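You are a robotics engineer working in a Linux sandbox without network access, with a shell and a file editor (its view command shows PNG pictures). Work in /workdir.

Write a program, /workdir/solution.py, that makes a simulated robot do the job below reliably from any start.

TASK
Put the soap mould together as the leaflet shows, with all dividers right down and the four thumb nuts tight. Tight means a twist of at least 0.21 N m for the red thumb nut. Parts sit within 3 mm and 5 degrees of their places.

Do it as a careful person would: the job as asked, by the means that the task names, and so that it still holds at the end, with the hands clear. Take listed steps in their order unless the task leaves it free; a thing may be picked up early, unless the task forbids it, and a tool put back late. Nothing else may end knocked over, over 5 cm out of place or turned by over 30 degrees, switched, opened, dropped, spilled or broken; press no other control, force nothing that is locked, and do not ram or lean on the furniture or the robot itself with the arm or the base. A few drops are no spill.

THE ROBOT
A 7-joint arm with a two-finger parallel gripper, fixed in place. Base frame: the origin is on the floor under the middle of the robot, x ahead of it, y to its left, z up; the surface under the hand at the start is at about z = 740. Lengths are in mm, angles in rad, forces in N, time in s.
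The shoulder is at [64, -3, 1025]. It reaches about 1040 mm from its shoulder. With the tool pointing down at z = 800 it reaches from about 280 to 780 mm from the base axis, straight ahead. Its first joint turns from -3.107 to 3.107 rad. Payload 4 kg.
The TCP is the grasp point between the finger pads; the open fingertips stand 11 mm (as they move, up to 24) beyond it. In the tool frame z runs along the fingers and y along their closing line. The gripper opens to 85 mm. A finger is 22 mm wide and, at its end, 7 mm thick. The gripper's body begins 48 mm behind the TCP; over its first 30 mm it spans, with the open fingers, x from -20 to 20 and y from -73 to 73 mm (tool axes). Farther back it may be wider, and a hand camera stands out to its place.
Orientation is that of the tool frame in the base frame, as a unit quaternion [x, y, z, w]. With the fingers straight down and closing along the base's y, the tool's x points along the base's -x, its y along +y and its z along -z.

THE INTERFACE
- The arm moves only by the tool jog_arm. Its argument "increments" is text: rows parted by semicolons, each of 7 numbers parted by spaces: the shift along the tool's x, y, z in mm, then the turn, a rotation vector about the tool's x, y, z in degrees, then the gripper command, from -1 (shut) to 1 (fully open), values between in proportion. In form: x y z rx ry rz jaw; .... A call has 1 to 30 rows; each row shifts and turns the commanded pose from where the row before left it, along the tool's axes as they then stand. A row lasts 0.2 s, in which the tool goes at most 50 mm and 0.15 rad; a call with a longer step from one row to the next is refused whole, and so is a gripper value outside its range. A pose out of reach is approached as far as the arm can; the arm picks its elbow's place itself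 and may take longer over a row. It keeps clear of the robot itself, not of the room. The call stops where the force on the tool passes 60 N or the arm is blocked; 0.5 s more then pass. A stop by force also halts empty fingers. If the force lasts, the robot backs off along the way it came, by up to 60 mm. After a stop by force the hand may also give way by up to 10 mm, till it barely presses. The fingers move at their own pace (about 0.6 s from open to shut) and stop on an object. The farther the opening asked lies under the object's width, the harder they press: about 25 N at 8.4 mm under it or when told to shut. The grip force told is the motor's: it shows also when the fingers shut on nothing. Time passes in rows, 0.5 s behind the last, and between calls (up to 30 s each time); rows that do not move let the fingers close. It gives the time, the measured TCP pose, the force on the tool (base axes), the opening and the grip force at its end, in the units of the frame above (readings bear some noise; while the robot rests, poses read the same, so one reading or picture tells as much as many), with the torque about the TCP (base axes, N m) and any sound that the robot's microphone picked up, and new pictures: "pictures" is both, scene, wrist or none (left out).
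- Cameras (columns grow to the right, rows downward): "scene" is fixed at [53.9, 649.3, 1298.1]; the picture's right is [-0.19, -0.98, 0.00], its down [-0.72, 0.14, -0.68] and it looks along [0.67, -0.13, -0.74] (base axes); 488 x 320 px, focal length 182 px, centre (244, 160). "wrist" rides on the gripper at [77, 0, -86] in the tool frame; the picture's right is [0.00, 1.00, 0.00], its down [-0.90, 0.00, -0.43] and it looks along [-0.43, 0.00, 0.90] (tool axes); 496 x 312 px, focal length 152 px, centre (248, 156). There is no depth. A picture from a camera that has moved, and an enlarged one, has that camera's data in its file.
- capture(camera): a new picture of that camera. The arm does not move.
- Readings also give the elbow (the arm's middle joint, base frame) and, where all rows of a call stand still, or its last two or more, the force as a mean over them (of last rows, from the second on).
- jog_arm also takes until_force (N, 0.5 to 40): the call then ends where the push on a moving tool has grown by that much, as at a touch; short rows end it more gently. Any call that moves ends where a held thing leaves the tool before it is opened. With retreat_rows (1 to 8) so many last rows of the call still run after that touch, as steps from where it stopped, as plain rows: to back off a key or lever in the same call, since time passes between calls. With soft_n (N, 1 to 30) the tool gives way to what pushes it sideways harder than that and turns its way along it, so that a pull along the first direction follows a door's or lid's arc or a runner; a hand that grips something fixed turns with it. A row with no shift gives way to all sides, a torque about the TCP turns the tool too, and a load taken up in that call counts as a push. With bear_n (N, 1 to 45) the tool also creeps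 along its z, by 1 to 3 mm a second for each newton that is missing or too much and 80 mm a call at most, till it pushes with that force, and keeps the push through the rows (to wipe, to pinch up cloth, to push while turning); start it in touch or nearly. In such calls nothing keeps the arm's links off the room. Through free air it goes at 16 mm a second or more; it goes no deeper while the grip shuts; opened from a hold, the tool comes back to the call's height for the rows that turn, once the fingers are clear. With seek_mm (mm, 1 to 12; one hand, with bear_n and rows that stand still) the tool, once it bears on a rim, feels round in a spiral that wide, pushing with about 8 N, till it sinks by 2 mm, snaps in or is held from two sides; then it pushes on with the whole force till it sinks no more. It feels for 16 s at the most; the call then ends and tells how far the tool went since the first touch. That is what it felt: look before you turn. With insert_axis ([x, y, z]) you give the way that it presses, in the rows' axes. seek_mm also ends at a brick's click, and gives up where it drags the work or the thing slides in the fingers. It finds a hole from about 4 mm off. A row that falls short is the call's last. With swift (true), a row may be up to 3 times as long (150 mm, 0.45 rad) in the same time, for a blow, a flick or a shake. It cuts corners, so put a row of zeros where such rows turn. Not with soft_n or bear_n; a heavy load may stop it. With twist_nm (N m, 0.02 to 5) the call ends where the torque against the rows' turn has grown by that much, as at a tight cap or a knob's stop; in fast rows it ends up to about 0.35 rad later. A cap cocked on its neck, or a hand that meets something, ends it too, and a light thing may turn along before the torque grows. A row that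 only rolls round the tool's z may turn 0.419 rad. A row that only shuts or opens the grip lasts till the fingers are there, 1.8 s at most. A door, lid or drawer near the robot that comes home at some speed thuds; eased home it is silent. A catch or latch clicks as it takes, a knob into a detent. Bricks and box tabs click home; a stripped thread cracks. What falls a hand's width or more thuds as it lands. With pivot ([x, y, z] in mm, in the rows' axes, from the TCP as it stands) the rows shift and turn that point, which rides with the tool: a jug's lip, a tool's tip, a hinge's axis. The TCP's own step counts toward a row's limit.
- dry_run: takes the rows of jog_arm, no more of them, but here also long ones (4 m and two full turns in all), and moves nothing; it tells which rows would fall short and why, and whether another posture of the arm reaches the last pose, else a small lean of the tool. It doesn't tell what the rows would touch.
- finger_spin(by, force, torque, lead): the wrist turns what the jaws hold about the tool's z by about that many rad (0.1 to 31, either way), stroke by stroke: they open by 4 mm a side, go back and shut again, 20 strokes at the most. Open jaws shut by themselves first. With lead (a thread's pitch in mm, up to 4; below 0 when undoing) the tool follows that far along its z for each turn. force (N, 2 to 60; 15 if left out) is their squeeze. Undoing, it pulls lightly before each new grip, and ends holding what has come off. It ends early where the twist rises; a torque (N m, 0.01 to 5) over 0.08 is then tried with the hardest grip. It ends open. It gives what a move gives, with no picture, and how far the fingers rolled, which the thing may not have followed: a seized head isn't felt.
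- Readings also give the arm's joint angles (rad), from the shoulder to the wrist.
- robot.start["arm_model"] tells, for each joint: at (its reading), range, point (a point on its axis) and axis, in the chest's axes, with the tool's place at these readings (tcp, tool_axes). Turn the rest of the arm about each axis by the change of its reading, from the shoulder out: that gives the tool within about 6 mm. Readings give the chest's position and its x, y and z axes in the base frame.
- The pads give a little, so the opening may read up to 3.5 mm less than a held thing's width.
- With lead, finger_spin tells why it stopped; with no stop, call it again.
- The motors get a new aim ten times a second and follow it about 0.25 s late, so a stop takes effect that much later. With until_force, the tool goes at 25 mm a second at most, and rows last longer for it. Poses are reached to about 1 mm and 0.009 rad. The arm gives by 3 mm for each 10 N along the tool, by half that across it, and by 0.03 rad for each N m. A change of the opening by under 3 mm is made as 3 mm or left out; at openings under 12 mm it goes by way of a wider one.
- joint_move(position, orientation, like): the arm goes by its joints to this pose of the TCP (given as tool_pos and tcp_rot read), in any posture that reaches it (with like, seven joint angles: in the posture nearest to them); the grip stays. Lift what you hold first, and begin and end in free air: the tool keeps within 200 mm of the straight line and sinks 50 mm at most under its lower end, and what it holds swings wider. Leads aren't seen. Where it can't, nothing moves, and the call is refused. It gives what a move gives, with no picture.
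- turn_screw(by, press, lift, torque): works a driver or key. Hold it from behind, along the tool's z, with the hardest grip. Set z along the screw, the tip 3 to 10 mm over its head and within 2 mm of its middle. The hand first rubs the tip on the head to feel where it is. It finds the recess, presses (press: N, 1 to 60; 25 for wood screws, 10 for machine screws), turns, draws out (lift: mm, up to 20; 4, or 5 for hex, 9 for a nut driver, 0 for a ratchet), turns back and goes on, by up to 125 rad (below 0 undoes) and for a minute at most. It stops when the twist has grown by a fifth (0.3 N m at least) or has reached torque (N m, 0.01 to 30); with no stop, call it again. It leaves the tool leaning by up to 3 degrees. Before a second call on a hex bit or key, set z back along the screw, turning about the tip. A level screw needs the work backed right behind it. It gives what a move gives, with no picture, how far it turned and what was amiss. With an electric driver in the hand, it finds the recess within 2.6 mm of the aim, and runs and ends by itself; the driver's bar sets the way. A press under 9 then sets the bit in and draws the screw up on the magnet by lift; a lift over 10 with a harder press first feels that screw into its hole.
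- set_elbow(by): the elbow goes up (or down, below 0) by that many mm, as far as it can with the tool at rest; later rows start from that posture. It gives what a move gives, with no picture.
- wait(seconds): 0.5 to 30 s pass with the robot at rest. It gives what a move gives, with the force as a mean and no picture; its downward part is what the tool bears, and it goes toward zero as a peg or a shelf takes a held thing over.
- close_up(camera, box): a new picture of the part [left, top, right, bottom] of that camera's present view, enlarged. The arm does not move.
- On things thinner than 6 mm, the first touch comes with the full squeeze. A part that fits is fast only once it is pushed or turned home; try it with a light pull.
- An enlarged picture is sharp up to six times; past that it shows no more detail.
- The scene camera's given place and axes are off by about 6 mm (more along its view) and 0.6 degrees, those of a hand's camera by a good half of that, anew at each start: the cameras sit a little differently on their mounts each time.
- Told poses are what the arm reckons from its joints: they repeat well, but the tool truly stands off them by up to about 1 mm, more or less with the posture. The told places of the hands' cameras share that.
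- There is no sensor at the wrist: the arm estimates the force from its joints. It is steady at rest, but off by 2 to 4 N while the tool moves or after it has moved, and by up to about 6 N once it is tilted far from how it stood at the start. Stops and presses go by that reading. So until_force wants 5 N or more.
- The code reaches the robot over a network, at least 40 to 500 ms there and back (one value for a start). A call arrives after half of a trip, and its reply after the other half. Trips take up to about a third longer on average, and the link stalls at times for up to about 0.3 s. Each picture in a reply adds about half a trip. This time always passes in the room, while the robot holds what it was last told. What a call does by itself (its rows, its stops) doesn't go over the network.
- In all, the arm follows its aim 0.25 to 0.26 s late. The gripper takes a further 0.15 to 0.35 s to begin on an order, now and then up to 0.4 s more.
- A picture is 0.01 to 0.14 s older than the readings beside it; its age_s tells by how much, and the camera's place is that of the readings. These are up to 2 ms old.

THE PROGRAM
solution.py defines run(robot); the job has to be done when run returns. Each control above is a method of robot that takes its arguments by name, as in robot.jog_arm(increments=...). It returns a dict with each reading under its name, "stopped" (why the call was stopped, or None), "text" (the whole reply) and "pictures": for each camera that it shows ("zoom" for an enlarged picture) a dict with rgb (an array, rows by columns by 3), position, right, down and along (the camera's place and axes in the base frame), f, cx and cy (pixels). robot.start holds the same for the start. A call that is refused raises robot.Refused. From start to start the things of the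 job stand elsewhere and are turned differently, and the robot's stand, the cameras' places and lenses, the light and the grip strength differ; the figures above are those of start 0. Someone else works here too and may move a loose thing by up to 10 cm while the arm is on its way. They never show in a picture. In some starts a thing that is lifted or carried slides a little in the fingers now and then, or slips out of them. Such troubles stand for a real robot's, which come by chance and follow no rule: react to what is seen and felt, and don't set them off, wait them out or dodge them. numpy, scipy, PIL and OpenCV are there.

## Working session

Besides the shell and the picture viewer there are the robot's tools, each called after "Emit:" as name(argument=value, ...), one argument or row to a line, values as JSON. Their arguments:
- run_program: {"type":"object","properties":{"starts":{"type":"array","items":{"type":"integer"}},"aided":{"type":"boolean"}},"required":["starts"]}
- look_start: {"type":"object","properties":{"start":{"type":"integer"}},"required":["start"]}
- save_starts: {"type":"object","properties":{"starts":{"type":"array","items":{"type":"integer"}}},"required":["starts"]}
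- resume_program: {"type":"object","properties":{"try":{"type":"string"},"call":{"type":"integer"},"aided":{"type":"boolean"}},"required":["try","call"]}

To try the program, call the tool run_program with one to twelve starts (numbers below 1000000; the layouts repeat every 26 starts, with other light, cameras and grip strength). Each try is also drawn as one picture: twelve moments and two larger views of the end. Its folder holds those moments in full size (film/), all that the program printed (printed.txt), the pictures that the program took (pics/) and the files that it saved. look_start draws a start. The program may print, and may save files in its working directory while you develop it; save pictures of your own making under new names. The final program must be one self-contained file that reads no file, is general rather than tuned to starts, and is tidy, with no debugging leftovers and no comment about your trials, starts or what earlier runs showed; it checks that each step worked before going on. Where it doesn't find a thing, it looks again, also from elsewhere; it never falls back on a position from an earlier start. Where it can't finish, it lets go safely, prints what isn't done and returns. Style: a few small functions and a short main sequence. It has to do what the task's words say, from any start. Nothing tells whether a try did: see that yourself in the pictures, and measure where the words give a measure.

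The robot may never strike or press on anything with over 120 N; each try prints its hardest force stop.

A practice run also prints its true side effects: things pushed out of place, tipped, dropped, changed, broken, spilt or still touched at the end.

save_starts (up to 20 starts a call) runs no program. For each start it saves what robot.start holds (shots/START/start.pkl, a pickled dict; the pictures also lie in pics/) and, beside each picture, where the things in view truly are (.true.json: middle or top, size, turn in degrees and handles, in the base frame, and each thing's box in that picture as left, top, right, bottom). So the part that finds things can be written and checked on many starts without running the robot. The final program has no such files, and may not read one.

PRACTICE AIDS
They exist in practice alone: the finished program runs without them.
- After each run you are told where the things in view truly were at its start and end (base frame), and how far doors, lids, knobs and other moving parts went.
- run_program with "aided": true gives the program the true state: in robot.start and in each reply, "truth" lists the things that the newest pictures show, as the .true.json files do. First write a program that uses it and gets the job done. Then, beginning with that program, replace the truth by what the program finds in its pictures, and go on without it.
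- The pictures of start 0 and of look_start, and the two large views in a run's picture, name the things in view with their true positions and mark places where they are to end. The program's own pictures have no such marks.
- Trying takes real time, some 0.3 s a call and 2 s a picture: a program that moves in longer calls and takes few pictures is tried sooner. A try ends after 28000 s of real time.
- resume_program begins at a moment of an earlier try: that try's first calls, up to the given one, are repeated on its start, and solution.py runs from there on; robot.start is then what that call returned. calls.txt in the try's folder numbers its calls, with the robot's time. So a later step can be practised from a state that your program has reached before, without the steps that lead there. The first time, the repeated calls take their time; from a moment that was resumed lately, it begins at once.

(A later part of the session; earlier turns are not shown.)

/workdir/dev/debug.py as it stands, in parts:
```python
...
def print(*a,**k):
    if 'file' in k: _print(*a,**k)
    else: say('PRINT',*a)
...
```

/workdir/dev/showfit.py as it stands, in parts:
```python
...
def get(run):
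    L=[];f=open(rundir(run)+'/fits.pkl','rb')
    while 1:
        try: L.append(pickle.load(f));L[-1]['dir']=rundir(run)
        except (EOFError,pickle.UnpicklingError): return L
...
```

View /workdir/runs/024_start40/film.png

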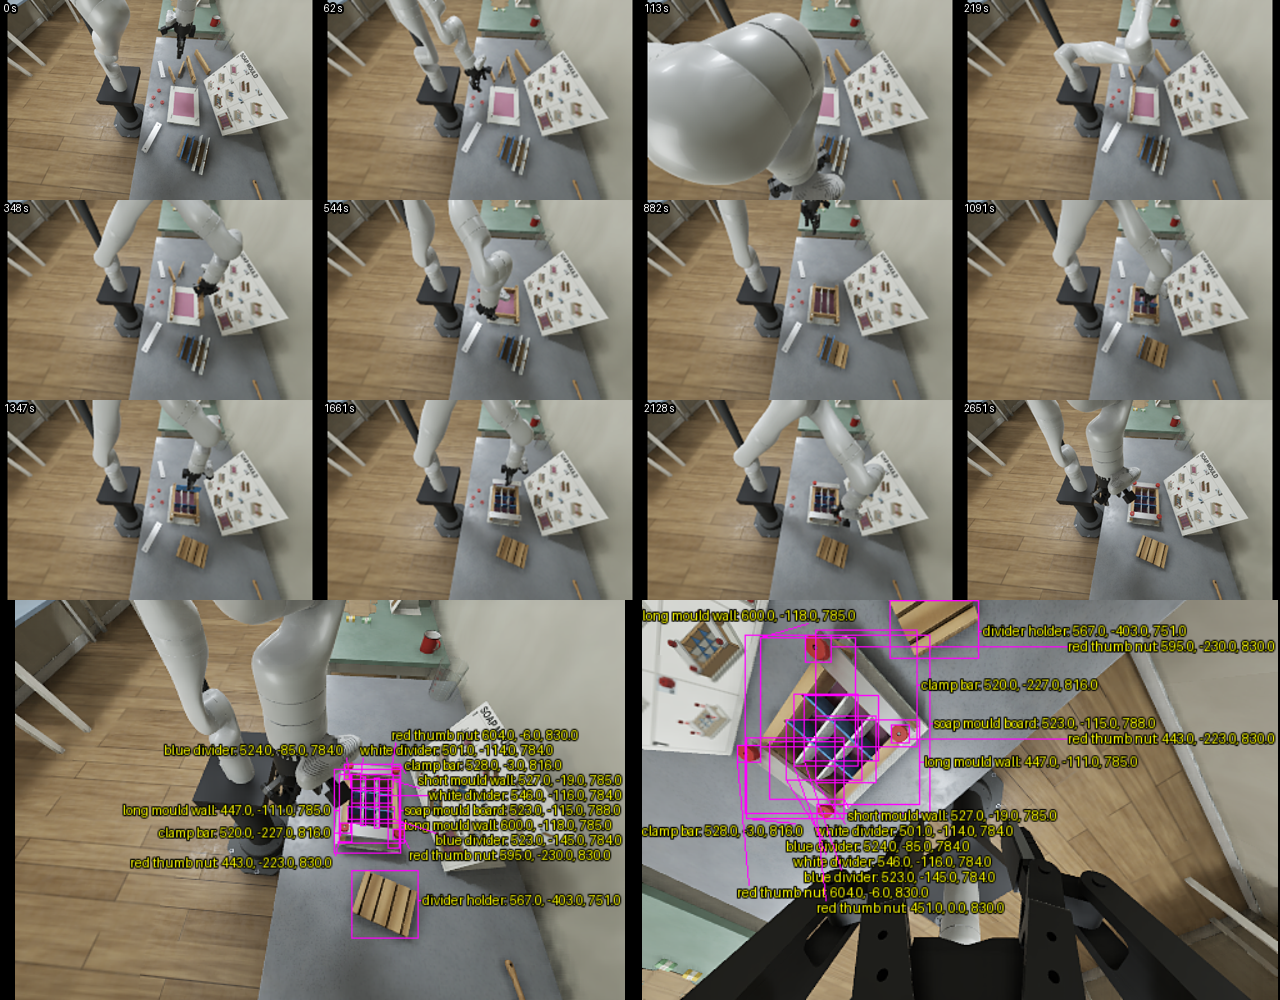

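```bash
cd /workdir && sed -n 1,75p runs/024_start40/log.txt | cut -c1-200; sed -n 1,12p runs/024_start40/calls.txt | cut -c1-200; cat dev/showfit.py
```

```text
[1 c1]   grip 85 85.2 0.1 F [0.0, 0.0, 0.0] J [2.265, -0.75, 1.391, 1.628, 0.738, 1.649, 2.276] pred [-0.    1.34  3.06]
[21 c9]   fit 0 board q0.67 [ -4.45 -12.5    0.     0.     0.     0.01] n 2
[39 c19] cal 0.6174438687392055 [-2.36 -1.74 10.87 -0.19 -0.37  0.36] [ 522.28 -116.04  753.6 ]
[54 c26]   fit 1 board q0.95 [-0.77 -2.98  0.    0.    0.   -0.04] n 2
[71 c36] cal 0.9588080631025416 [-1.51  2.57  4.48 -0.32 -0.19 -0.45] [ 523.9  -115.1   760.23]
[95 c53] EVENT short [ 8.4 -0.4  2.  -0.   0.1 -0.2] [3.061, -0.89, 1.628, 1.059, 1.072, 1.621, -0.539]  shoulder); short by 9.0 mm and 0.0 rad)
joints allow a turn about the tool's z of: [2.443, -3.491]
chest position: [-0.1, -0.1, 1024.8]
chest axes: [[1.0, 0.0, 0.0], [0.0, 1.0, 0.0], [0.0, 0.0, 1.0]]
[113 c72]   fit 2 board q0.87 [-0.04 -0.16  0.03  0.    0.    0.03] n 28
[113 c72]   fit 3 long wall q0.50 [0.11 0.05 0.49 0.   0.   0.01] n 28
[113 c72]   fit 4 long wall q0.87 [-0.18 -0.07  0.41  0.    0.    0.02] n 28
[113 c72]   fit 5 long wall q0.53 [-0.05  0.43  0.62  0.    0.    0.09] n 28
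[113 c72]   fit 6 long wall q0.88 [-0.02 -0.4   0.62  0.    0.    0.08] n 28
[113 c72]   fit 7 short wall q0.92 [0.06 0.39 0.09 0.   0.   0.1 ] n 28
[113 c72]   fit 8 short wall q0.60 [-0.06 -0.37  0.07  0.    0.    0.1 ] n 28
[113 c72]   fit 9 short wall q0.82 [-0.43 -0.15  0.53  0.    0.    0.03] n 28
[113 c72]   fit 10 short wall q0.61 [0.58 0.12 0.55 0.   0.   0.01] n 28
[113 c72]   fit 11 blue divider q0.69 [ 0.57 -0.07  0.02  0.    0.    0.07] n 28
[113 c72]   fit 12 blue divider q0.73 [-0.12 -0.12  0.02  0.    0.    0.08] n 28
[113 c72]   fit 13 white divider q0.84 [-0.06  0.15 -0.04  0.    0.   -0.02] n 28
[113 c72]   fit 14 white divider q0.83 [ 1.06 -0.18 -0.2   0.    0.    0.07] n 28
[113 c72]   fit 15 clamp bar q0.74 [ 0.61 -0.01 -0.28  0.    0.    0.07] n 28
[113 c72]   fit 16 clamp bar q0.79 [ 0.31 -0.08  0.14  0.    0.    0.05] n 28
[113 c72]   fit 17 thumb nut q0.89 [ 1.33  0.34 -0.2   0.    0.    0.  ] n 28
[113 c72]   fit 18 thumb nut q0.90 [ 0.58  0.85 -0.07  0.    0.    0.  ] n 28
[113 c72]   fit 19 thumb nut q0.93 [ 1.66 -0.05 -0.04  0.    0.    0.  ] n 28
[113 c72]   fit 20 thumb nut q0.90 [-0.71 -0.97 -0.03  0.    0.    0.  ] n 28
[113 c72] SURVEY missing {}
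[113 c72] PART 0 long wall
[113 c72]   plan long wall 1 cost 0.0 w 18.0 open 28 [  -0.    0.    6.   -0.    0. -180.] tilt 0 0.4s
[113 c72]   plan long wall 1 cost 0.0 w 18.0 open 28 [-0.  0.  6. -0.  0. -0.] tilt 0 0.5s
[113 c72]   plan long wall 1 cost 0.0 w 18.0 open 28 [  -0.    0.    6.   -0.    0. -180.] tilt 0 0.4s
[131 c76]   fit 21 long wall q0.92 [-0.09  0.02 -0.07  0.    0.   -0.06] n 2
[131 c76]   plan long wall 1 cost 0.0 w 18.0 open 28 [-0.  0.  6. -0.  0. -0.] tilt 0 0.4s
[134 c77]   grip 28.0 28.3 0.0 F [-1.7, -3.1, 1.7] J [2.96, -0.967, 1.993, 1.314, 0.869, 1.389, -2.334] pred [-0.    1.14 -1.77]
[146 c80]   feel {'force': 8, 'step': 6} False left [-0.13 -0.48 -0.4 ] [ 0.09 -0.07 -0.13] F [-1.1, -0.8, 0.3] w 28.3
[146 c82]   fit 22 long wall q0.77 [ 0.35 -0.15 -0.09  0.    0.   -0.06] n 2
[149 c83]   feel {'force': 8} False left [-0.14 -0.21 -1.09] [ 0.09 -0.07 -0.06] F [-2.4, -2.7, -1.1] w 28.3
[152 c84]   feel {'force': 8, 'step': 4} False left [-0.14 -0.61 -0.79] [ 0.09 -0.07 -0.15] F [-0.8, -1.3, 0.6] w 28.3
[153 c85]   grip 0 18.0 39.0 F [-0.7, -0.8, 0.5] J [2.896, -1.426, 1.6, 1.442, 1.424, 1.559, 0.543] pred [0.   0.87 1.37]
[169 c94]   HOLD 24 long wall changed [-0. -0.  0.  0. -0.  0.] true-est [-0.66 -0.17  0.  ] (0, [870.0, 921.0])
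[169 c96]   fit 25 board q0.90 [ 0.22  0.75  0.   -0.    0.   -0.07] n 2
[174 c97]   feel {'force': 6, 'step': 4} False left [-0.46  0.19 -0.03] [-0.24  0.18  0.4 ] F [-1.2, -1.8, -2.6] w 18.0
[174 c100]   HOLD 26 long wall changed [-0.  0.  0. -0. -0. -0.] true-est [-0.87 -0.37  0.3 ] (0, [845.0, 896.0])
[174 c102]   fit 27 board q0.92 [ 0.1  -0.5  -0.   -0.    0.   -0.02] n 2
[179 c104]   feel {'force': 6, 'step': 1.3} False left [-0.16  0.34  0.16] [ 0.08  0.01 -0.07] F [-1.2, -1.8, -0.5] w 18.0
[181 c105]   feel {'force': 6, 'step': 1.3} False left [-0.36 -0.26  0.16] [ 0.08  0.01 -0.07] F [-1.3, -3.2, -1.3] w 18.0
[190 c107]   feel {'force': 6, 'step': 1.3} False left [-0.26  0.34 -0.14] [ 0.08  0.01 -0.07] F [0.8, -1.1, 1.1] w 18.0
[193 c108]   feel {'force': 6, 'step': 1.3} False left [-0.26 -0.06 -0.34] [ 0.08  0.01 -0.07] F [-1.4, -2.8, -0.5] w 18.0
[196 c109]   feel {'force': 6, 'step': 1.3} False left [-0.36  0.04 -0.24] [ 0.08  0.01 -0.07] F [-0.1, -1.7, -0.6] w 18.0
[198 c110]   grip 28.0 28.1 0.0 F [0.0, -1.8, 0.8] J [2.114, -0.901, 2.023, 2.002, 1.03, 0.965, -2.262] pred [-0.    0.59 -1.34]
[210 c119]   fit 28 board q0.92 [-0.15 -0.17 -0.03 -0.    0.    0.04] n 6
[210 c119] PLACED 0 long wall True [-0.24  0.45  0.46 -0.12  0.04 -0.22] [760.0, 810.0] [0.91 0.91 0.86 0.34]
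[210 c119] PART 1 long wall
[210 c119]   plan long wall 1 cost 0.0 w 18.0 open 28 [  -0.    0.    6.   -0.    0. -180.] tilt 0 0.4s
[210 c119]   plan long wall 1 cost 0.0 w 18.0 open 28 [  -0.    0.    6.   -0.    0. -180.] tilt 0 0.4s
[221 c121] EVENT short [12.5 92.3  5.9 -0.2 -0.  -0.1] [3.063, -1.185, 1.66, 1.14, 1.182, 1.656, 0.841]  shoulder); short by 31.0 mm and 0.0 rad)
joints allow a turn about the tool's z of: [3.84, -2.269]
chest position: [-0.1, -0.1, 1024.8]
chest axes: [[1.0, 0.0, 0.0], [0.0, 1.0, 0.0], [0.0, 0.0, 1.0]]
[221 c123]   fit 34 long wall q0.80 [ 0.51 -0.22 -0.04  0.    0.    0.01] n 2
[221 c123]   plan long wall 1 cost 0.0 w 18.0 open 28 [  -0.    0.    6.   -0.    0. -180.] tilt 0 0.4s
[223 c124]   grip 28.0 28.1 0.0 F [-1.6, -3.1, -0.5] J [3.063, -1.185, 1.658, 1.141, 1.183, 1.655, 0.841] pred [0.   1.25 1.46]
[224 c125] EVENT short [11.8 91.2 36.  -0.2 -0.  -0.1] [3.065, -1.187, 1.658, 1.136, 1.183, 1.656, 0.843]  shoulder); short by 30.0 mm and 0.0 rad)
joints allow a turn about the tool's z of: [3.84, -2.269]
chest position: [-0.1, -0.1, 1024.8]
chest axes: [[1.0, 0.0, 0.0], [0.0, 1.0, 0.0], [0.0, 0.0, 1.0]]
[225 c126]   feel {'force': 8, 'step': 6} False left [ 80.42  41.17 -82.95] [ 0.31 -0.36 -0.54] F [-0.2, -2.9, 1.2] w 28.1
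[225 c128]   fit 35 long wall q0.88 [ 0.11 -0.16 -0.04  0.    0.    0.02] n 2
[229 c130]   feel {'force': 8} False left [ 72.41  39.31 -79.59] [ 0.84 -0.6  -0.55] F [-0.6, -0.3, -0.7] w 28.1
[231 c132]   feel {'force': 8, 'step': 4} False left [  65.01   40.41 -104.39] [ 0.92 -1.08 -1.03] F [0.8, -2.3, -0.7] w 28.1
[233 c133]   grip 0 0.0 29.4 F [0.8, -2.3, -0.7] J [3.06, -1.208, 1.703, 1.122, 1.183, 1.588, 0.862] pred [0.02 1.2  1.47]
[233 c133] EVENT trouble 1 the fingers missed the long wall
[233 c133] ['fit_next', 'grasp']
1 1.3 s jog_arm
2 7.8 s joint_move
3 12.7 s jog_arm
4 12.9 s close_up
5 15.2 s jog_arm
6 15.4 s close_up
7 21.2 s jog_arm
8 21.4 s close_up
9 21.8 s close_up
10 26.0 s jog_arm
11 26.2 s close_up
12 29.9 s jog_arm
from data import *
exec(src('1','2','3','4','5','6','7','8'))
SH={s.name:s for s in(BOARD,LONG_WALL,SHORT_WALL,WHITE,BLUE,BAR,NUT,HOLDER)}
def rundir(run): return glob.glob(f'/workdir/runs/{run}')[0]
def get(run):
    L=[];f=open(rundir(run)+'/fits.pkl','rb')
    while 1:
        try: L.append(pickle.load(f));L[-1]['dir']=rundir(run)
        except (EOFError,pickle.UnpicklingError): return L
import functools,os
@functools.cache
def picmap(d):
    calls=[int(l.split()[0]) for l in open(d+'/calls.txt') if 'close_up' in l]
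    pics=sorted(glob.glob(d+'/pics/*_zoom.png'),key=lambda p:int(os.path.basename(p).split('_')[0]))
    return dict(zip(calls[::-1],pics[::-1]))
def views(f):
    V=[]
    for x in f['views']:
        v=View.__new__(View);v.__dict__.update(x);v.image=cv2.imread(picmap(f['dir'])[x['call']])[...,::-1].copy();V.append(v)
    return V
def parts(L): return [Part(SH[n],p) for n,p in L]
if __name__=='__main__':
    up=int(sys.argv[1]);ims=[]
    for a in sys.argv[2:]:
        if '_' in a: L=get(a);continue
        f=L[int(a.rstrip('b'))];V=views(f)
        if f['kind']=='hold':
            p=Part(SH[f['shape']],V[0].tool@f['h0' if 'b' in a else 'h1']);ims+=[np.vstack([overlay(v,[p],globals(),[p],up)[:,130*up:366*up] for v in V])]
        else:
            p=Part(SH[f['shape']],f['p0' if 'b' in a else 'p1']);O=parts(f['others'])
            ims+=[overlay(v,O+[p],globals(),[p],up) for v in V if len(Sight(v,p,O).points)>2]
    sheet(ims,'/workdir/v1.png',min(len(ims),8 if f['kind']=='hold' else 4//up if up>1 else 3))
```

```bash
cd /workdir && sed -n 215,236p runs/024_start40/log.txt | cut -c1-200; grep -h "short" runs/02[2-4]*/log.txt | grep EVENT | grep -v "wall" | wc -l; for f in runs/02[2-4]*/log.txt; do echo -n "$f "; grep " grip " $f | sed 's/.*J \[//; s/\] pred.*//' | awk -F, '{a=$3<0?-$3:$3; if(a>m)m=a; if(a>0.6)n++} END{print m, n+0, NR}'; done
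```

```text
[670 c403]   feel {'force': 6, 'step': 1.3} False left [-0.4  -0.13 -0.29] [0.04 0.19 0.02] F [0.4, -2.4, 0.5] w 4.1
[674 c404]   feel {'force': 6, 'step': 1.3} False left [ 0.2   0.07 -0.49] [0.04 0.19 0.02] F [1.2, -2.9, 0.3] w 4.1
[675 c405]   grip 14.1 13.9 0.1 F [0.4, -3.4, 0.9] J [-0.251, 0.661, 0.005, 1.805, -0.003, 0.675, 1.784] pred [-0.    0.68  1.77]
[686 c416]   fit 135 board q0.93 [ 0.22  0.09  0.31  0.01 -0.    0.01] n 8
[686 c416] PLACED 5 white divider True [ 0.03  0.41  0.02  0.03 -0.05 -0.05] [760.0, 808.0] [0.87 0.86 0.5  0.39]
[686 c416] PART 6 blue divider
[686 c416]   plan blue divider 1 cost 0.0 w 4.0 open 14 [ 0. -0.  6.  0. -0.  0.] tilt 0 0.2s
[686 c416]   plan blue divider 1 cost 0.0 w 4.0 open 14 [ 0.  0.  6. -0.  0. -0.] tilt 0 0.2s
[686 c416]   plan blue divider 1 cost 0.0 w 4.0 open 14 [ 0.  0.  6. -0.  0. -0.] tilt 0 0.2s
[699 c420]   fit 146 blue divider q0.89 [-0.2   0.35 -0.    0.    0.   -0.25] n 2
[699 c420]   plan blue divider 1 cost 0.0 w 4.0 open 14 [ 0.  0.  6.  0. -0.  0.] tilt 0 0.2s
[701 c421]   grip 14.0 13.9 0.0 F [0.9, -1.0, 0.3] J [-0.394, 0.962, 0.778, 0.925, -0.62, 1.452, -0.895] pred [ 0.    1.35 -1.21]
[706 c423]   feel {'force': 8, 'step': 6} False left [ 0.61 -0.04  0.13] [0.09 0.07 0.06] F [-0.9, -3.3, 0.1] w 13.9
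[706 c424]   fit 147 blue divider q0.83 [-0.26  0.23  0.    0.    0.    0.02] n 1
[708 c425]   feel {'force': 8} False left [0.51 0.44 0.03] [0.19 0.13 0.04] F [0.8, -1.4, -1.3] w 13.9
[711 c426]   feel {'force': 8, 'step': 4} False left [0.61 0.44 0.03] [0.19 0.13 0.04] F [-0.4, -1.5, -0.3] w 13.9
[712 c427]   grip 0 4.1 34.8 F [-0.3, -1.6, -0.2] J [-0.379, 1.091, 0.74, 1.072, -0.695, 1.213, -0.826] pred [ 0.    1.08 -1.21]
[724 c436]   HOLD 149 blue divider changed [ 0.  0.  0.  0. -0. -0.] true-est [-0.54 -0.11  0.31] (0, [871.0, 919.0])
[724 c436] EVENT trouble 6 the blue divider has moved in the fingers
[724 c436] ['fit_next', 'insert', 'bring_over', 'check_hold']
[724 c436] PRINT Looking again: the blue divider has moved in the fingers.
[737 c442]   HOLD 150 blue divider changed [ 0.  0.  0.  0. -0. -0.] true-est [-0.41  0.41  0.31] (0, [808.0, 856.0])
11
runs/022_start1/log.txt 1.107 16 39
runs/022_start11/log.txt 1.183 22 39
runs/022_start15/log.txt 1.129 4 39
runs/022_start25/log.txt 1.236 1 42
runs/022_start33/log.txt 0.531 0 23
runs/022_start6/log.txt 1.312 5 43
runs/023_start26/log.txt 1.225 15 50
runs/023_start28/log.txt 0.635 4 97
runs/023_start29/log.txt 0.641 5 54
runs/023_start30/log.txt  0.993 8 23
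runs/023_start34/log.txt 1.464 3 12
runs/023_start35/log.txt  0.906 6 39
runs/023_start36/log.txt  2.381 10 126
runs/023_start38/log.txt 1.065 4 79
runs/024_start39/log.txt  0.948 11 47
runs/024_start40/log.txt  2.023 18 78
runs/024_start41/log.txt  0.848 10 55
runs/024_start42/log.txt 1.08 1 47
runs/024_start43/log.txt 1.511 1 52
runs/024_start44/log.txt  0.702 6 44
```

```bash
cd /workdir/dev && python showfit.py 2 024_start40 149 150 && cat h4.py data.py | cut -c1-220
```

```text
from showfit import *
import time,types
def run_one(f,h):
    V=views(f);b=types.SimpleNamespace(camera=types.SimpleNamespace(centre_column=lambda:V),held=Part(SH[f['shape']],None),hold=h)
    try: check_hold(b)
    except Trouble: return 'TROUBLE'
    return gap(h,b.hold)[[0,2,4]]/[1,1,DEG]
for run in sys.argv[1:]:
    L=get(run)
    for i,f in enumerate(L):
        if f['kind']!='hold' or not f['truth'] or f['truth']['foot_top_z'][0]<815: continue
        j=max(k for k in range(i) if L[k]['kind']=='fit' and len(L[k]['others'])==0 and L[k]['span'][1]+L[k]['span'][0]>1.9)
        h=inv(L[j]['views'][0]['tool'])@L[j]['p1'];t=time.time();r=run_one(f,h)
        if isinstance(r,str) or abs(r).max()>0.01: print(run,i,f['shape'],r,'%.1fs'%(time.time()-t))
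import pickle,glob,sys,numpy as np,cv2
np.set_printoptions(suppress=True,linewidth=200,precision=2)
def src(*parts):
    import glob
    return "\n\n".join(open(f).read() for p in parts for f in sorted(glob.glob(f'/workdir/src/{p}*')))
def path(s):
    c=[f for f in sorted(glob.glob(f'/workdir/runs/01[0-3]_start{s}/survey.pkl')) if '010_start7' not in f]
    return c[-1]
def load(s,View):
    d=pickle.load(open(path(s),'rb'))
    for k in('cal','survey'):
        o=[]
        for x in d[k]:
            v=View.__new__(View);v.__dict__.update(x);o.append(v)
        d[k]=o
    return d
def truth_parts(T,g):
    names={'soap mould board':'BOARD','long mould wall':'LONG_WALL','short mould wall':'SHORT_WALL','white divider':'WHITE','blue divider':'BLUE','clamp bar':'BAR','red thumb nut':'NUT','divider holder':'HOLDER'}
    out=[]
    for t in T:
        if t['name'] in names:
            z=760 if 'board' in t['name'] else t['foot_top_z'][1]
            out.append(g['Part'](g[names[t['name']]],g['shift'](*t['centre'][:2],z)@g['turn'](z=np.radians(t['yaw']))))
    return out
class Cam: pass
def overlay(view,parts,g,show=None,up=2):
    im=cv2.resize(view.image,None,fx=up,fy=up,interpolation=cv2.INTER_CUBIC).copy()
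    for p in (show or parts):
        s=g['Sight'](view,p,parts)
        if len(s.points)<1: continue
        m=s.misses(2)
        for px,mm in zip(s.pixels,m):
            c=(255,0,0) if not np.isfinite(mm) else (0,255,0) if abs(mm)<1 else (255,255,0)
            cv2.circle(im,(int((px[0]*up-.5)*16),int((px[1]*up-.5)*16)),20,c,-1,cv2.LINE_AA,4)
    return im
def sheet(ims,name,cols=2):
    ims=list(ims)
    while len(ims)%cols: ims.append(ims[0]*0)
    cv2.imwrite(name,np.vstack([np.hstack(ims[i:i+cols]) for i in range(0,len(ims),cols)])[...,::-1])
```

View /workdir/v1.png

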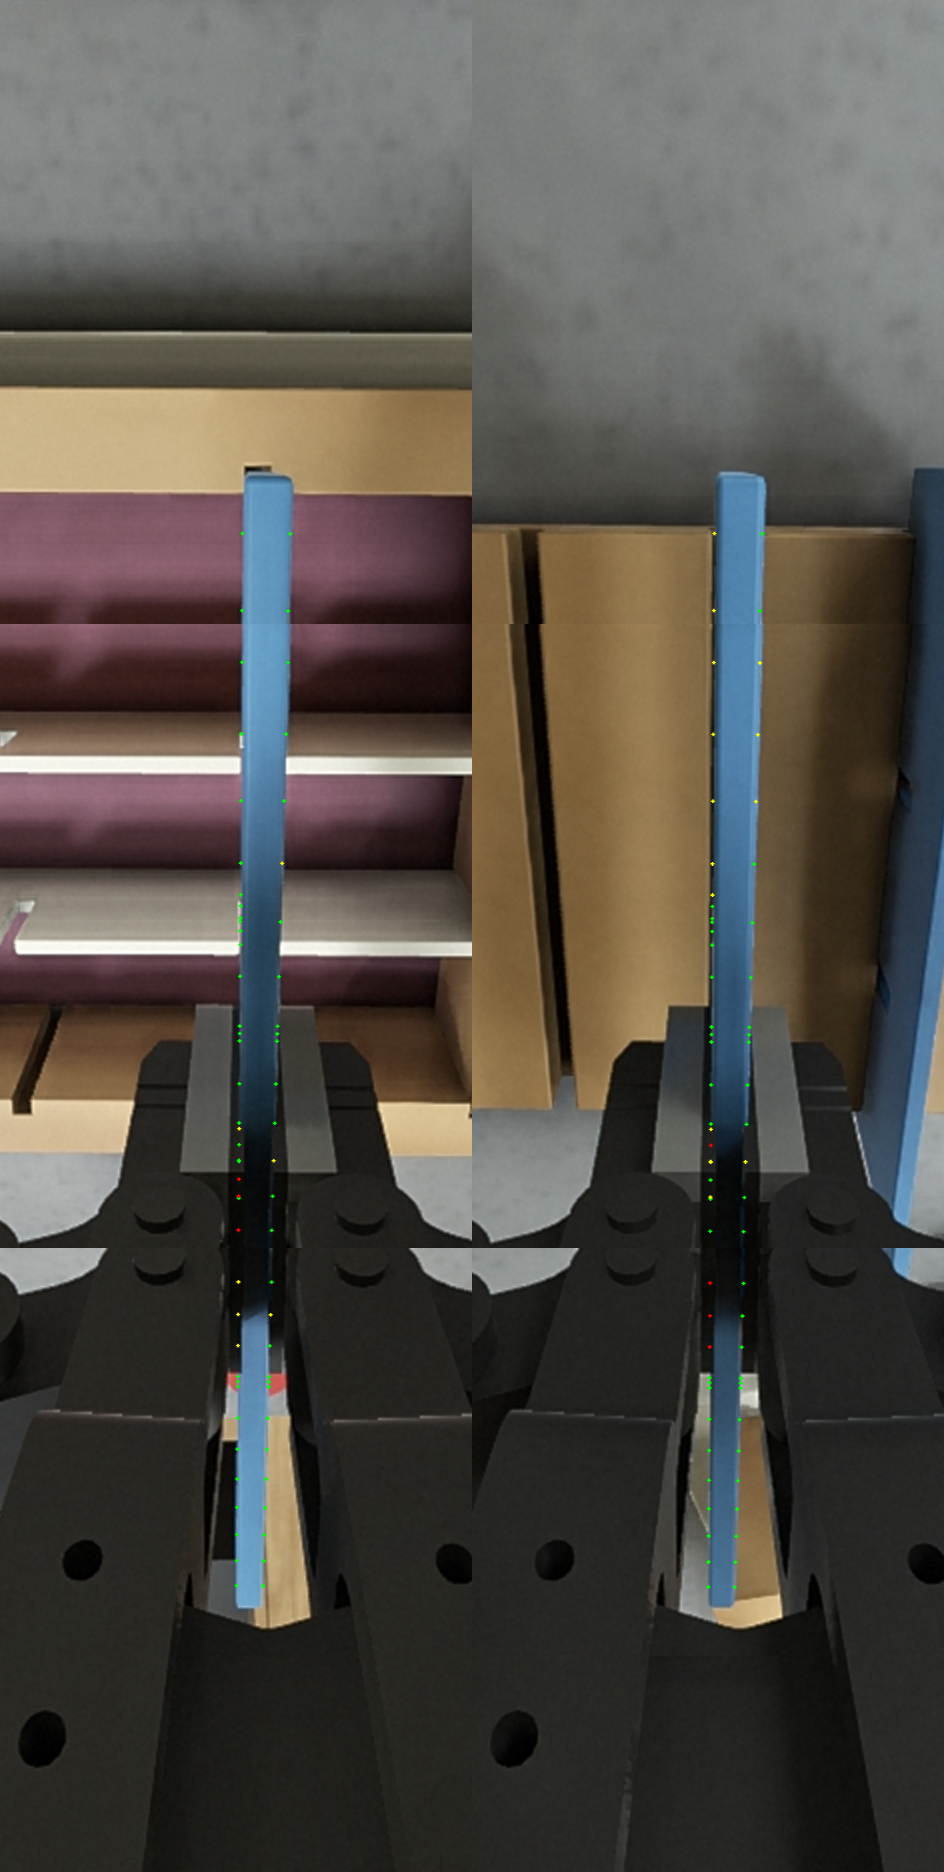

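```bash
cd /workdir && grep -H "slipped out" runs/*/log.txt | grep EVENT | cut -c1-110; echo; grep -H "EVENT hold" runs/02[0-4]*/log.txt | awk '{print}' | grep -E "changed \[ *-?[0-9.]+ +-([3-9]|[12][0-9])\." | cut -c1-100; echo; grep -B3 -A3 "trouble 13" runs/024_start39/log.txt runs/024_start42/log.txt | cut -c1-150| grep fit; grep "PLACED 8" runs/024_start40/log.txt
```

```text
runs/019_start25/log.txt:[1481 c788] EVENT trouble 11 the part slipped out of the fingers
runs/022_start33/log.txt:[160 c115] EVENT trouble 1 the part slipped out of the fingers
runs/022_start6/log.txt:[497 c349] EVENT trouble 6 the part slipped out of the fingers
runs/023_start28/log.txt:[2076 c1112] EVENT trouble 7 the part slipped out of the fingers
runs/023_start28/log.txt:[2360 c1271] EVENT trouble 9 the part slipped out of the fingers
runs/024_start41/log.txt:[791 c436] EVENT trouble 8 the part slipped out of the fingers
runs/024_start41/log.txt:[1029 c588] EVENT trouble 9 the part slipped out of the fingers
runs/024_start43/log.txt:[171 c120] EVENT trouble 1 the part slipped out of the fingers
runs/024_start43/log.txt:[258 c192] EVENT trouble 1 the part slipped out of the fingers

runs/022_start1/log.txt:[258 c163] EVENT hold short wall changed [-0.3 -3.9 -0. ] err [-0.1  0.2 -1.
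runs/022_start1/log.txt:[396 c254] EVENT hold white divider changed [-0.9 -6.6  0. ] err [-0.  -0.2 
runs/022_start1/log.txt:[481 c301] EVENT hold white divider changed [ -0.5 -21.2   1.6] err [0.1 0.5
runs/022_start1/log.txt:[486 c307] EVENT hold white divider changed [-0.1 -4.6 -1.6] err [-0.6  0.1 
runs/022_start25/log.txt:[1372 c697] EVENT hold thumb nut changed [ 0.  -3.3 -0.8] err [ 0.1 -0.4 -0
runs/022_start6/log.txt:[746 c545] EVENT hold clamp bar changed [-0.  -4.5 -0. ] err [-0.  -0.2 -0.4
runs/023_start28/log.txt:[1915 c1011] EVENT hold blue divider changed [ 0.  -5.1 -1.2] err [-64.5  1
runs/023_start28/log.txt:[1922 c1016] EVENT hold blue divider changed [-1.2 -6.6 -2. ] err [-66.7  1
runs/023_start30/log.txt:[361 c228] EVENT hold short wall changed [ 0.6 -6.3 -0. ] err [ 0.1 -0.   1
runs/023_start35/log.txt:[334 c177] EVENT hold long wall changed [-0.  -3.6 -0. ] err [ 0.1 -0.7  1.
runs/023_start35/log.txt:[420 c222] EVENT hold short wall changed [ 0.1 -5.7  1.6] err [ 0.4 -1.   0
runs/024_start41/log.txt:[301 c165] EVENT hold short wall changed [-0.3 -4.5  0. ] err [-0.5  0.2  0
runs/024_start42/log.txt:[234 c136] EVENT hold long wall changed [-0.5 -5.4  0.4] err [ 0.2 -0.1  0.

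runs/024_start39/log.txt-[1602 c666]   fit 302 thumb nut q0.09 [1.15 2.21 0.   0.   0.   0.  ] n 1
runs/024_start39/log.txt-[1602 c666] ['fit_next', 'grasp', 'inspect']
runs/024_start42/log.txt-[1591 c669]   fit 301 thumb nut q0.18 [2.39 1.95 0.   0.   0.   0.  ] n 1
runs/024_start42/log.txt-[1591 c669] ['fit_next', 'grasp', 'inspect']
[1558 c1007] PLACED 8 clamp bar False [ 1.23 -0.28  1.95 -0.98  0.24  0.37] [810.0, 822.0] [0.53 0.68 0.56 0.51]
[1614 c1056] PLACED 8 clamp bar True [ 1.26 -1.26  1.31 -1.03  0.13 -0.05] [810.0, 822.0] [0.58 0.74 0.45 0.41]
```

```bash
cd /workdir && for s in 39 42; do grep -A22 "PART 13" runs/024_start$s/log.txt | cut -c1-130 | grep -v "plan\|long wall\|short wall"|head -12; done; cd dev; python - <<'E'
from showfit import *
for r,i in(('024_start39',302),('024_start42',301)):
    L=get(r);print(L[i]['p0'][:3,3],[f['p1'][:3,3] for f in L[i+1:i+8] if f['shape']=='thumb nut' and f['kind']=='fit'])
E
```

```text
[1586 c660] PART 13 thumb nut
[1595 c662]   fit 301 thumb nut q0.89 [-0.17 -0.34 -0.    0.    0.    0.  ] n 1
[1597 c663]   grip 38.0 39.6 0.0 F [0.3, -0.4, -0.3] J [0.773, 0.454, -0.07, 1.831, 0.038, 0.859, -0.862] pred [ 0.    0.86 -0.83]
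[1602 c665]   feel {'force': 8, 'step': 6} False left [ 0.65 -0.05 -0.42] [ 0.11  0.11 -0.11] F [-0.2, -1.2, -0.5] w 39.6
[1602 c666]   fit 302 thumb nut q0.09 [1.15 2.21 0.   0.   0.   0.  ] n 1
[1602 c666] EVENT trouble 13 the thumb nut is not where it was
[1602 c666] ['fit_next', 'grasp', 'inspect']
[1602 c666] PRINT Looking again: the thumb nut is not where it was.
[1603 c667]   grip 49.6 49.7 0.0 F [-0.2, -1.2, -0.5] J [0.782, 0.595, -0.056, 1.916, 0.052, 0.634, -0.873] pred [ 0.    0.63 -0.8
[1611 c670]   grip 85 85.2 0.0 F [0.2, -0.7, -0.2] J [0.66, 0.22, -0.204, 1.468, 0.04, 1.457, -0.042] pred [0.   1.46 0.  ]
[1643 c706]   fit 303 board q0.83 [-0.13 -0.38 -0.21  0.   -0.    0.06] n 28
[1643 c706]   fit 304 thumb nut q0.19 [-1.92  1.99 -0.    0.    0.    0.  ] n 28
[1576 c663] PART 13 thumb nut
[1585 c665]   fit 300 thumb nut q0.91 [ 0.13  0.2  -0.    0.    0.    0.  ] n 1
[1586 c666]   grip 38.0 39.1 0.0 F [1.2, -0.8, 0.8] J [1.089, 0.445, -0.028, 1.847, 0.019, 0.846, -1.126] pred [-0.    0.85 -1.11]
[1591 c668]   feel {'force': 8, 'step': 6} False left [-0.02 -0.07  0.41] [-0.11 -0.23  0.11] F [1.0, -0.9, -0.7] w 39.1
[1591 c669]   fit 301 thumb nut q0.18 [2.39 1.95 0.   0.   0.   0.  ] n 1
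[1591 c669] EVENT trouble 13 the thumb nut is not where it was
[1591 c669] ['fit_next', 'grasp', 'inspect']
[1591 c669] PRINT Looking again: the thumb nut is not where it was.
[1593 c670]   grip 49.1 49.3 0.1 F [1.1, -0.7, -0.6] J [1.094, 0.59, -0.023, 1.927, 0.026, 0.621, -1.133] pred [-0.    0.62 -1.12]
[1601 c673]   grip 85 85.2 0.0 F [1.4, 0.2, 0.0] J [0.939, 0.218, -0.215, 1.477, 0.045, 1.449, -0.045] pred [0.   1.45 0.  ]
[1605 c675] EVENT short [ 2.4 -1.7  0.7  0.2  0.2 -0.3] [0.459, 0.161, 0.382, 1.564, -0.056, 1.433, 0.07] 1.433, 0.07]
elbow: [125.0, 25.2, 1440.1]
[345.15 308.55 755.52] [array([344.37, 312.75, 755.52]), array([409.48, 312.62, 755.75]), array([409.65, 312.55, 755.74]), array([409.43, 312.48, 755.74]), array([409.53, 313.06, 755.74])]
[245.08 375.43 755.75] [array([250.34, 379.65, 755.75]), array([210.46, 459.19, 755.9 ]), array([210.45, 459.04, 755.9 ]), array([210.96, 459.26, 755.89]), array([210.64, 459.16, 755.49])]
```

```bash
cd /workdir && for s in 28 36 38 35 30; do echo "== $s"; grep -B8 "EVENT trouble.*missed" runs/023_start$s/log.txt | grep -E "plan|grip 0|step': 4|EVENT" | cut -c1-135 | head -8; done
```

```text
== 28
[1235 c627]   plan white divider 12 cost 11.8 w 48.0 open 58 [ 45. -20.  24. -90.   0.   0.] tilt 1 1.5s
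[1251 c633]   feel {'force': 8, 'step': 4} False left [ 0.25 -0.02  0.22] [ 0.12 -0.   -0.01] F [-1.2, 0.5, 1.6] w 57.7
[1257 c634]   grip 0 0.0 12.3 F [-1.1, 0.7, 10.5] J [0.452, 0.908, -0.082, 1.389, 0.108, 0.848, -0.089] pred [-0.02  0.85 -0.03]
[1257 c634] EVENT trouble 5 the fingers missed the white divider
[1356 c701]   plan white divider 12 cost 11.2 w 48.0 open 58 [ 45. -20.  24. -90.  -0.  -0.] tilt 1 1.6s
[1373 c707]   feel {'force': 8, 'step': 4} False left [-0.36 -0.19  0.27] [0.02 0.05 0.16] F [-1.2, 0.6, 0.9] w 58.3
[1378 c708]   grip 0 0.0 12.0 F [-3.3, 0.9, 8.8] J [0.422, 0.906, -0.066, 1.393, 0.094, 0.843, -0.131] pred [-0.02  0.84 -0.08]
[1378 c708] EVENT trouble 5 the fingers missed the white divider
== 36
[1218 c644]   plan white divider 12 cost 10.6 w 48.0 open 58 [60. 20. 24. 90. -0. -0.] tilt 0 3.6s
[1234 c650]   feel {'force': 8, 'step': 4} False left [-0.29  0.29  0.51] [-0.05 -0.12  0.34] F [1.0, 0.6, 1.1] w 57.8
[1236 c651]   grip 0 0.0 17.0 F [0.5, -0.2, 5.8] J [0.035, 1.023, -0.506, 1.25, 0.513, 0.991, 1.484] pred [0.   0.92 1.82]
[1236 c651] EVENT trouble 5 the fingers missed the white divider
[1343 c721]   plan white divider 12 cost 14.2 w 48.0 open 58 [  60.   20.   24.    0.  127. -127.] tilt 0 2.0s
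[1359 c728]   feel {'force': 8, 'step': 4} False left [ 0.28 -0.32  0.15] [-0.11  0.08  0.18] F [0.2, 1.3, -0.2] w 58.1
[1361 c729]   grip 0 0.0 17.3 F [-0.6, 1.4, 4.5] J [0.375, 0.974, 0.199, 1.229, -0.211, 0.958, -1.236] pred [ 0.01  0.94 -1.37]
[1361 c729] EVENT trouble 5 the fingers missed the white divider
== 38
[428 c243]   plan short wall 1 cost 109.2 w 12.0 open 33 [-10.   0.  -2. -22.  45.  -2.] tilt 57 1.3s
[443 c249]   feel {'force': 8, 'step': 4} False left [ 0.1   0.42 -0.05] [ 0.16 -0.11 -0.13] F [-0.1, 1.0, 1.6] w 32.9
[445 c250]   grip 0 18.1 27.6 F [3.9, 4.9, 10.6] J [0.075, 1.592, -0.37, 0.168, -0.48, 1.967, 0.419] pred [0.84 1.98 0.45]
[445 c250] EVENT trouble 2 the fingers missed the short wall
[507 c292]   plan short wall 1 cost 108.5 w 12.0 open 33 [-10.   0.  -2. -21.  45.  -2.] tilt 58 1.1s
[522 c298]   feel {'force': 8, 'step': 4} False left [-0.15  0.22 -0.45] [ 0.15 -0.19 -0.16] F [-1.5, 0.1, 0.7] w 32.9
[523 c299]   grip 0 17.8 27.5 F [1.8, 4.1, 10.0] J [0.072, 1.593, -0.316, 0.166, -0.543, 1.97, 0.408] pred [0.85 1.98 0.44]
[523 c299] EVENT trouble 2 the fingers missed the short wall
== 35
[990 c533]   plan white divider 12 cost 5.5 w 48.0 open 58 [  30.  -20.   24.   -0. -127. -127.] tilt 9 1.3s
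[1006 c540]   feel {'force': 8, 'step': 4} False left [0.11 0.03 0.27] [ 0.09  0.06 -0.05] F [-1.3, 1.2, 2.0] w 58.1
[1009 c541]   grip 0 0.0 28.0 F [-2.1, 0.2, 6.8] J [0.654, 0.92, 0.049, 1.335, 0.148, 0.826, -0.546] pred [-0.2   0.83 -0.58]
[1009 c541] EVENT trouble 5 the fingers missed the white divider
== 30
[511 c338]   plan white divider 12 cost 12.2 w 48.0 open 58 [ 0. 20. 24. 90.  0.  0.] tilt 17 1.4s
[525 c345]   feel {'force': 8, 'step': 4} False left [-0.18 -0.45  0.24] [-0.31  0.16  0.03] F [-0.7, 2.0, 0.5] w 58.4
[527 c346]   grip 0 0.0 28.6 F [-0.2, 2.4, 8.0] J [0.042, 0.709, 0.394, 1.766, 0.079, 0.653, -1.59] pred [-0.47  0.72 -1.94]
[527 c346] EVENT trouble 4 the fingers missed the white divider
```

```bash
cd /workdir && awk '/c969\] EVENT lost/,/GAVE UP 7/' runs/023_start28/log.txt | grep -v "fit .*n 2[0-9]$\|fit .*n [3-9][0-9]$\|truth\|PRINT\|^\[.*\['" | sed 's/J \[.*//; s/{.force.: //' | cut -c1-150 | grep -v "feel.*False" | head -60
```

```text
[1827 c969] EVENT lost 376 blue divider found [(array([567., 226., 740.]), array([-0., -1., -0.]), array([-0.7, -0. , -1.7]))]
[1827 c969] PART 7 blue divider
[1827 c969]   plan blue divider 1 cost 200.0 0.3s
[1827 c969]   plan blue divider 12 cost 7.2 w 48.0 open 58 [ 30. -20.  24. -90.   0.   0.] tilt 0 1.4s
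[1827 c969]   plan blue divider 12 cost 7.2 w 48.0 open 58 [ 30. -20.  24. -90.   0.   0.] tilt 0 1.4s
[1834 c971]   fit 380 blue divider q0.82 [ 0.18 -0.01 -0.57 -0.    0.23 -0.  ] n 1
[1834 c971]   plan blue divider 12 cost 7.2 w 48.0 open 58 [ 30. -20.  24. -90.   0.  -0.] tilt 0 1.3s
[1838 c972]   grip 58.0 58.3 0.0 F [-1.6, 1.0, -0.4] 
[1843 c975]   fit 381 blue divider q0.80 [-0.1   0.02 -0.13  0.    0.28 -0.  ] n 1
[1852 c978]   grip 0 48.1 21.6 F [-1.5, -0.6, 2.9] 
[1866 c987]   HOLD 383 blue divider changed [-0.  0.  0. -0. -0.  0.] true-est [ 0.2  -0.13 -2.24] (0, [869.0, 918.0])
[1866 c987] EVENT hold blue divider changed [-0.  0. -0.] err [ 0.2 -0.1 -2.2]
[1879 c990]   feel 6, 'step': 1} True left [-0.03  0.51 -2.8 ] [ 0.7  -0.11  0.22] F [-1.1, 4.9, 3.1] w 48.1
[1880 c991]   grip 58.1 58.0 0.0 F [-1.2, 4.9, 2.7] 
[1883 c992] PART 7 blue divider
[1883 c992]   plan blue divider 1 cost 0.0 w 4.0 open 14 [   0.    0.    6.    0.    0. -180.] tilt 1 0.2s
[1883 c992]   plan blue divider 1 cost 0.0 w 4.0 open 14 [   0.    0.    6.    0.    0. -180.] tilt 1 0.2s
[1892 c996]   fit 384 blue divider q0.50 [ 5.49  0.19  0.    0.   -0.    0.31] n 2
[1892 c996]   plan blue divider 1 cost 0.0 w 4.0 open 14 [  -0.   -0.    6.   -0.    0. -180.] tilt 1 0.2s
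[1896 c997]   grip 14.0 13.9 0.1 F [-2.1, -0.2, 0.1] 
[1900 c1000]   fit 385 blue divider q0.52 [ 0.88  0.08 -0.   -0.    0.   -0.15] n 1
[1908 c1003]   grip 0 0.0 17.7 F [-2.6, -0.5, 2.2] 
[1908 c1006]   fit 386 blue divider q0.17 [-1.31 -0.77  0.05 -0.   -0.01  0.04] n 3
[1915 c1011]   HOLD 387 blue divider changed [ 0.02  0.   -5.12 -0.   -1.2  -0.  ] true-est [-64.48  12.36  76.68] (91, [807.0, 816.0])
[1915 c1011] EVENT hold blue divider changed [ 0.  -5.1 -1.2] err [-64.5  12.4  76.7]
[1915 c1012]   fit 388 board q0.85 [-0.51  0.28  0.12 -0.   -0.   -0.02] n 1
[1922 c1016]   HOLD 393 blue divider changed [-1.17  0.   -6.64 -0.   -2.   -0.  ] true-est [-66.73  12.95  22.2 ] (91, [807.0, 816.0])
[1922 c1016] EVENT hold blue divider changed [-1.2 -6.6 -2. ] err [-66.7  12.9  22.2]
[1922 c1020]   fit 394 board q0.86 [-0.07 -0.19  0.17 -0.   -0.    0.03] n 4
[1947 c1027]   grip 0.0 0.0 17.9 F [-0.9, 1.8, 1.1] 
[1957 c1038]   fit 399 board q0.83 [ 0.23  0.12 -0.28  0.   -0.01 -0.01] n 8
[1957 c1038]   fit 408 blue divider q0.20 [-0.81 -0.73  0.19 -0.36 -0.84  0.7 ] n 8
[1957 c1038]   fit 409 blue divider q0.20 [-0.94 -1.7  -0.02  0.85 -0.73  0.3 ] n 8
[1957 c1038]   fit 410 blue divider q0.20 [-0.95  1.47 -0.15 -0.98 -0.23 -0.38] n 8
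[1957 c1038]   fit 411 blue divider q0.16 [-0.6  -1.48  0.14 -0.84 -0.7   1.15] n 8
[1957 c1038] PLACED 7 blue divider False [-0.81 -0.73  0.19 -0.36 -0.84  0.7 ] [760.0, 808.0] [0.2  0.2  0.2  0.16]
[1957 c1038] EVENT placed 7 blue divider False [-0.8 -0.7  0.2 -0.4 -0.8  0.7]
[1957 c1038] EVENT trouble 7 the blue divider is not where it was put
[1965 c1039]   grip 10.0 9.9 0.1 F [-0.7, 1.4, -0.4] 
[1972 c1042]   grip 85 85.3 0.1 F [0.7, 2.4, -0.9] 
[2015 c1078] SURVEY missing {'blue divider': 1}
[2050 c1099] EVENT lost 429 blue divider found [(array([404., 397., 811.]), array([-0.03, -1.  , -0.03]), array([-0.4,  0.1, -1.4]))]
[2050 c1099] PART 7 blue divider
[2050 c1099]   plan blue divider 1 cost 200.0 0.2s
[2050 c1099]   plan blue divider 12 cost 7.7 w 48.0 open 58 [30. 20. 24. 90. -0. -0.] tilt 3 0.8s
[2050 c1099]   plan blue divider 12 cost 7.7 w 48.0 open 58 [30. 20. 24. 90. -0. -0.] tilt 3 0.8s
[2056 c1101]   fit 433 blue divider q0.84 [ 0.16 -0.    0.31  0.    0.03  0.02] n 1
[2056 c1101]   plan blue divider 12 cost 7.7 w 48.0 open 58 [30. 20. 24. 90.  0.  0.] tilt 3 0.8s
[2059 c1102]   grip 58.0 58.0 0.0 F [-2.0, 0.8, -0.5] 
[2064 c1105]   fit 434 blue divider q0.85 [ 0.41 -0.    0.    0.   -0.02  0.  ] n 1
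[2072 c1108]   grip 0 48.1 21.1 F [-1.2, 1.1, 1.0] 
[2076 c1112] EVENT text stopped in row 6: the held thing left the tool; the commanded pose is now the measured one
[2076 c1112] EVENT trouble 7 the part slipped out of the fingers
[2078 c1113]   grip 47.1 47.6 0.0 F [-1.7, 0.9, -1.8] 
[2086 c1116]   grip 85 85.3 0.1 F [0.7, 2.9, -2.3] 
[2129 c1152] SURVEY missing {'blue divider': 1}
[2166 c1173] EVENT lost 453 blue divider found [(array([406., 392., 811.]), array([ 0.  , -1.  , -0.02]), array([-0.7, -0.5, -1. ]))]
[2166 c1173] PART 7 blue divider
[2166 c1173]   plan blue divider 1 cost 200.0 0.2s
[2166 c1173]   plan blue divider 12 cost 5.3 w 48.0 open 58 [30. 20. 24. 90. -0. -0.] tilt 1 0.5s
```

```bash
cd /workdir/dev && python showfit.py 1 023_start28 384 385
```

```text
(no output)
```

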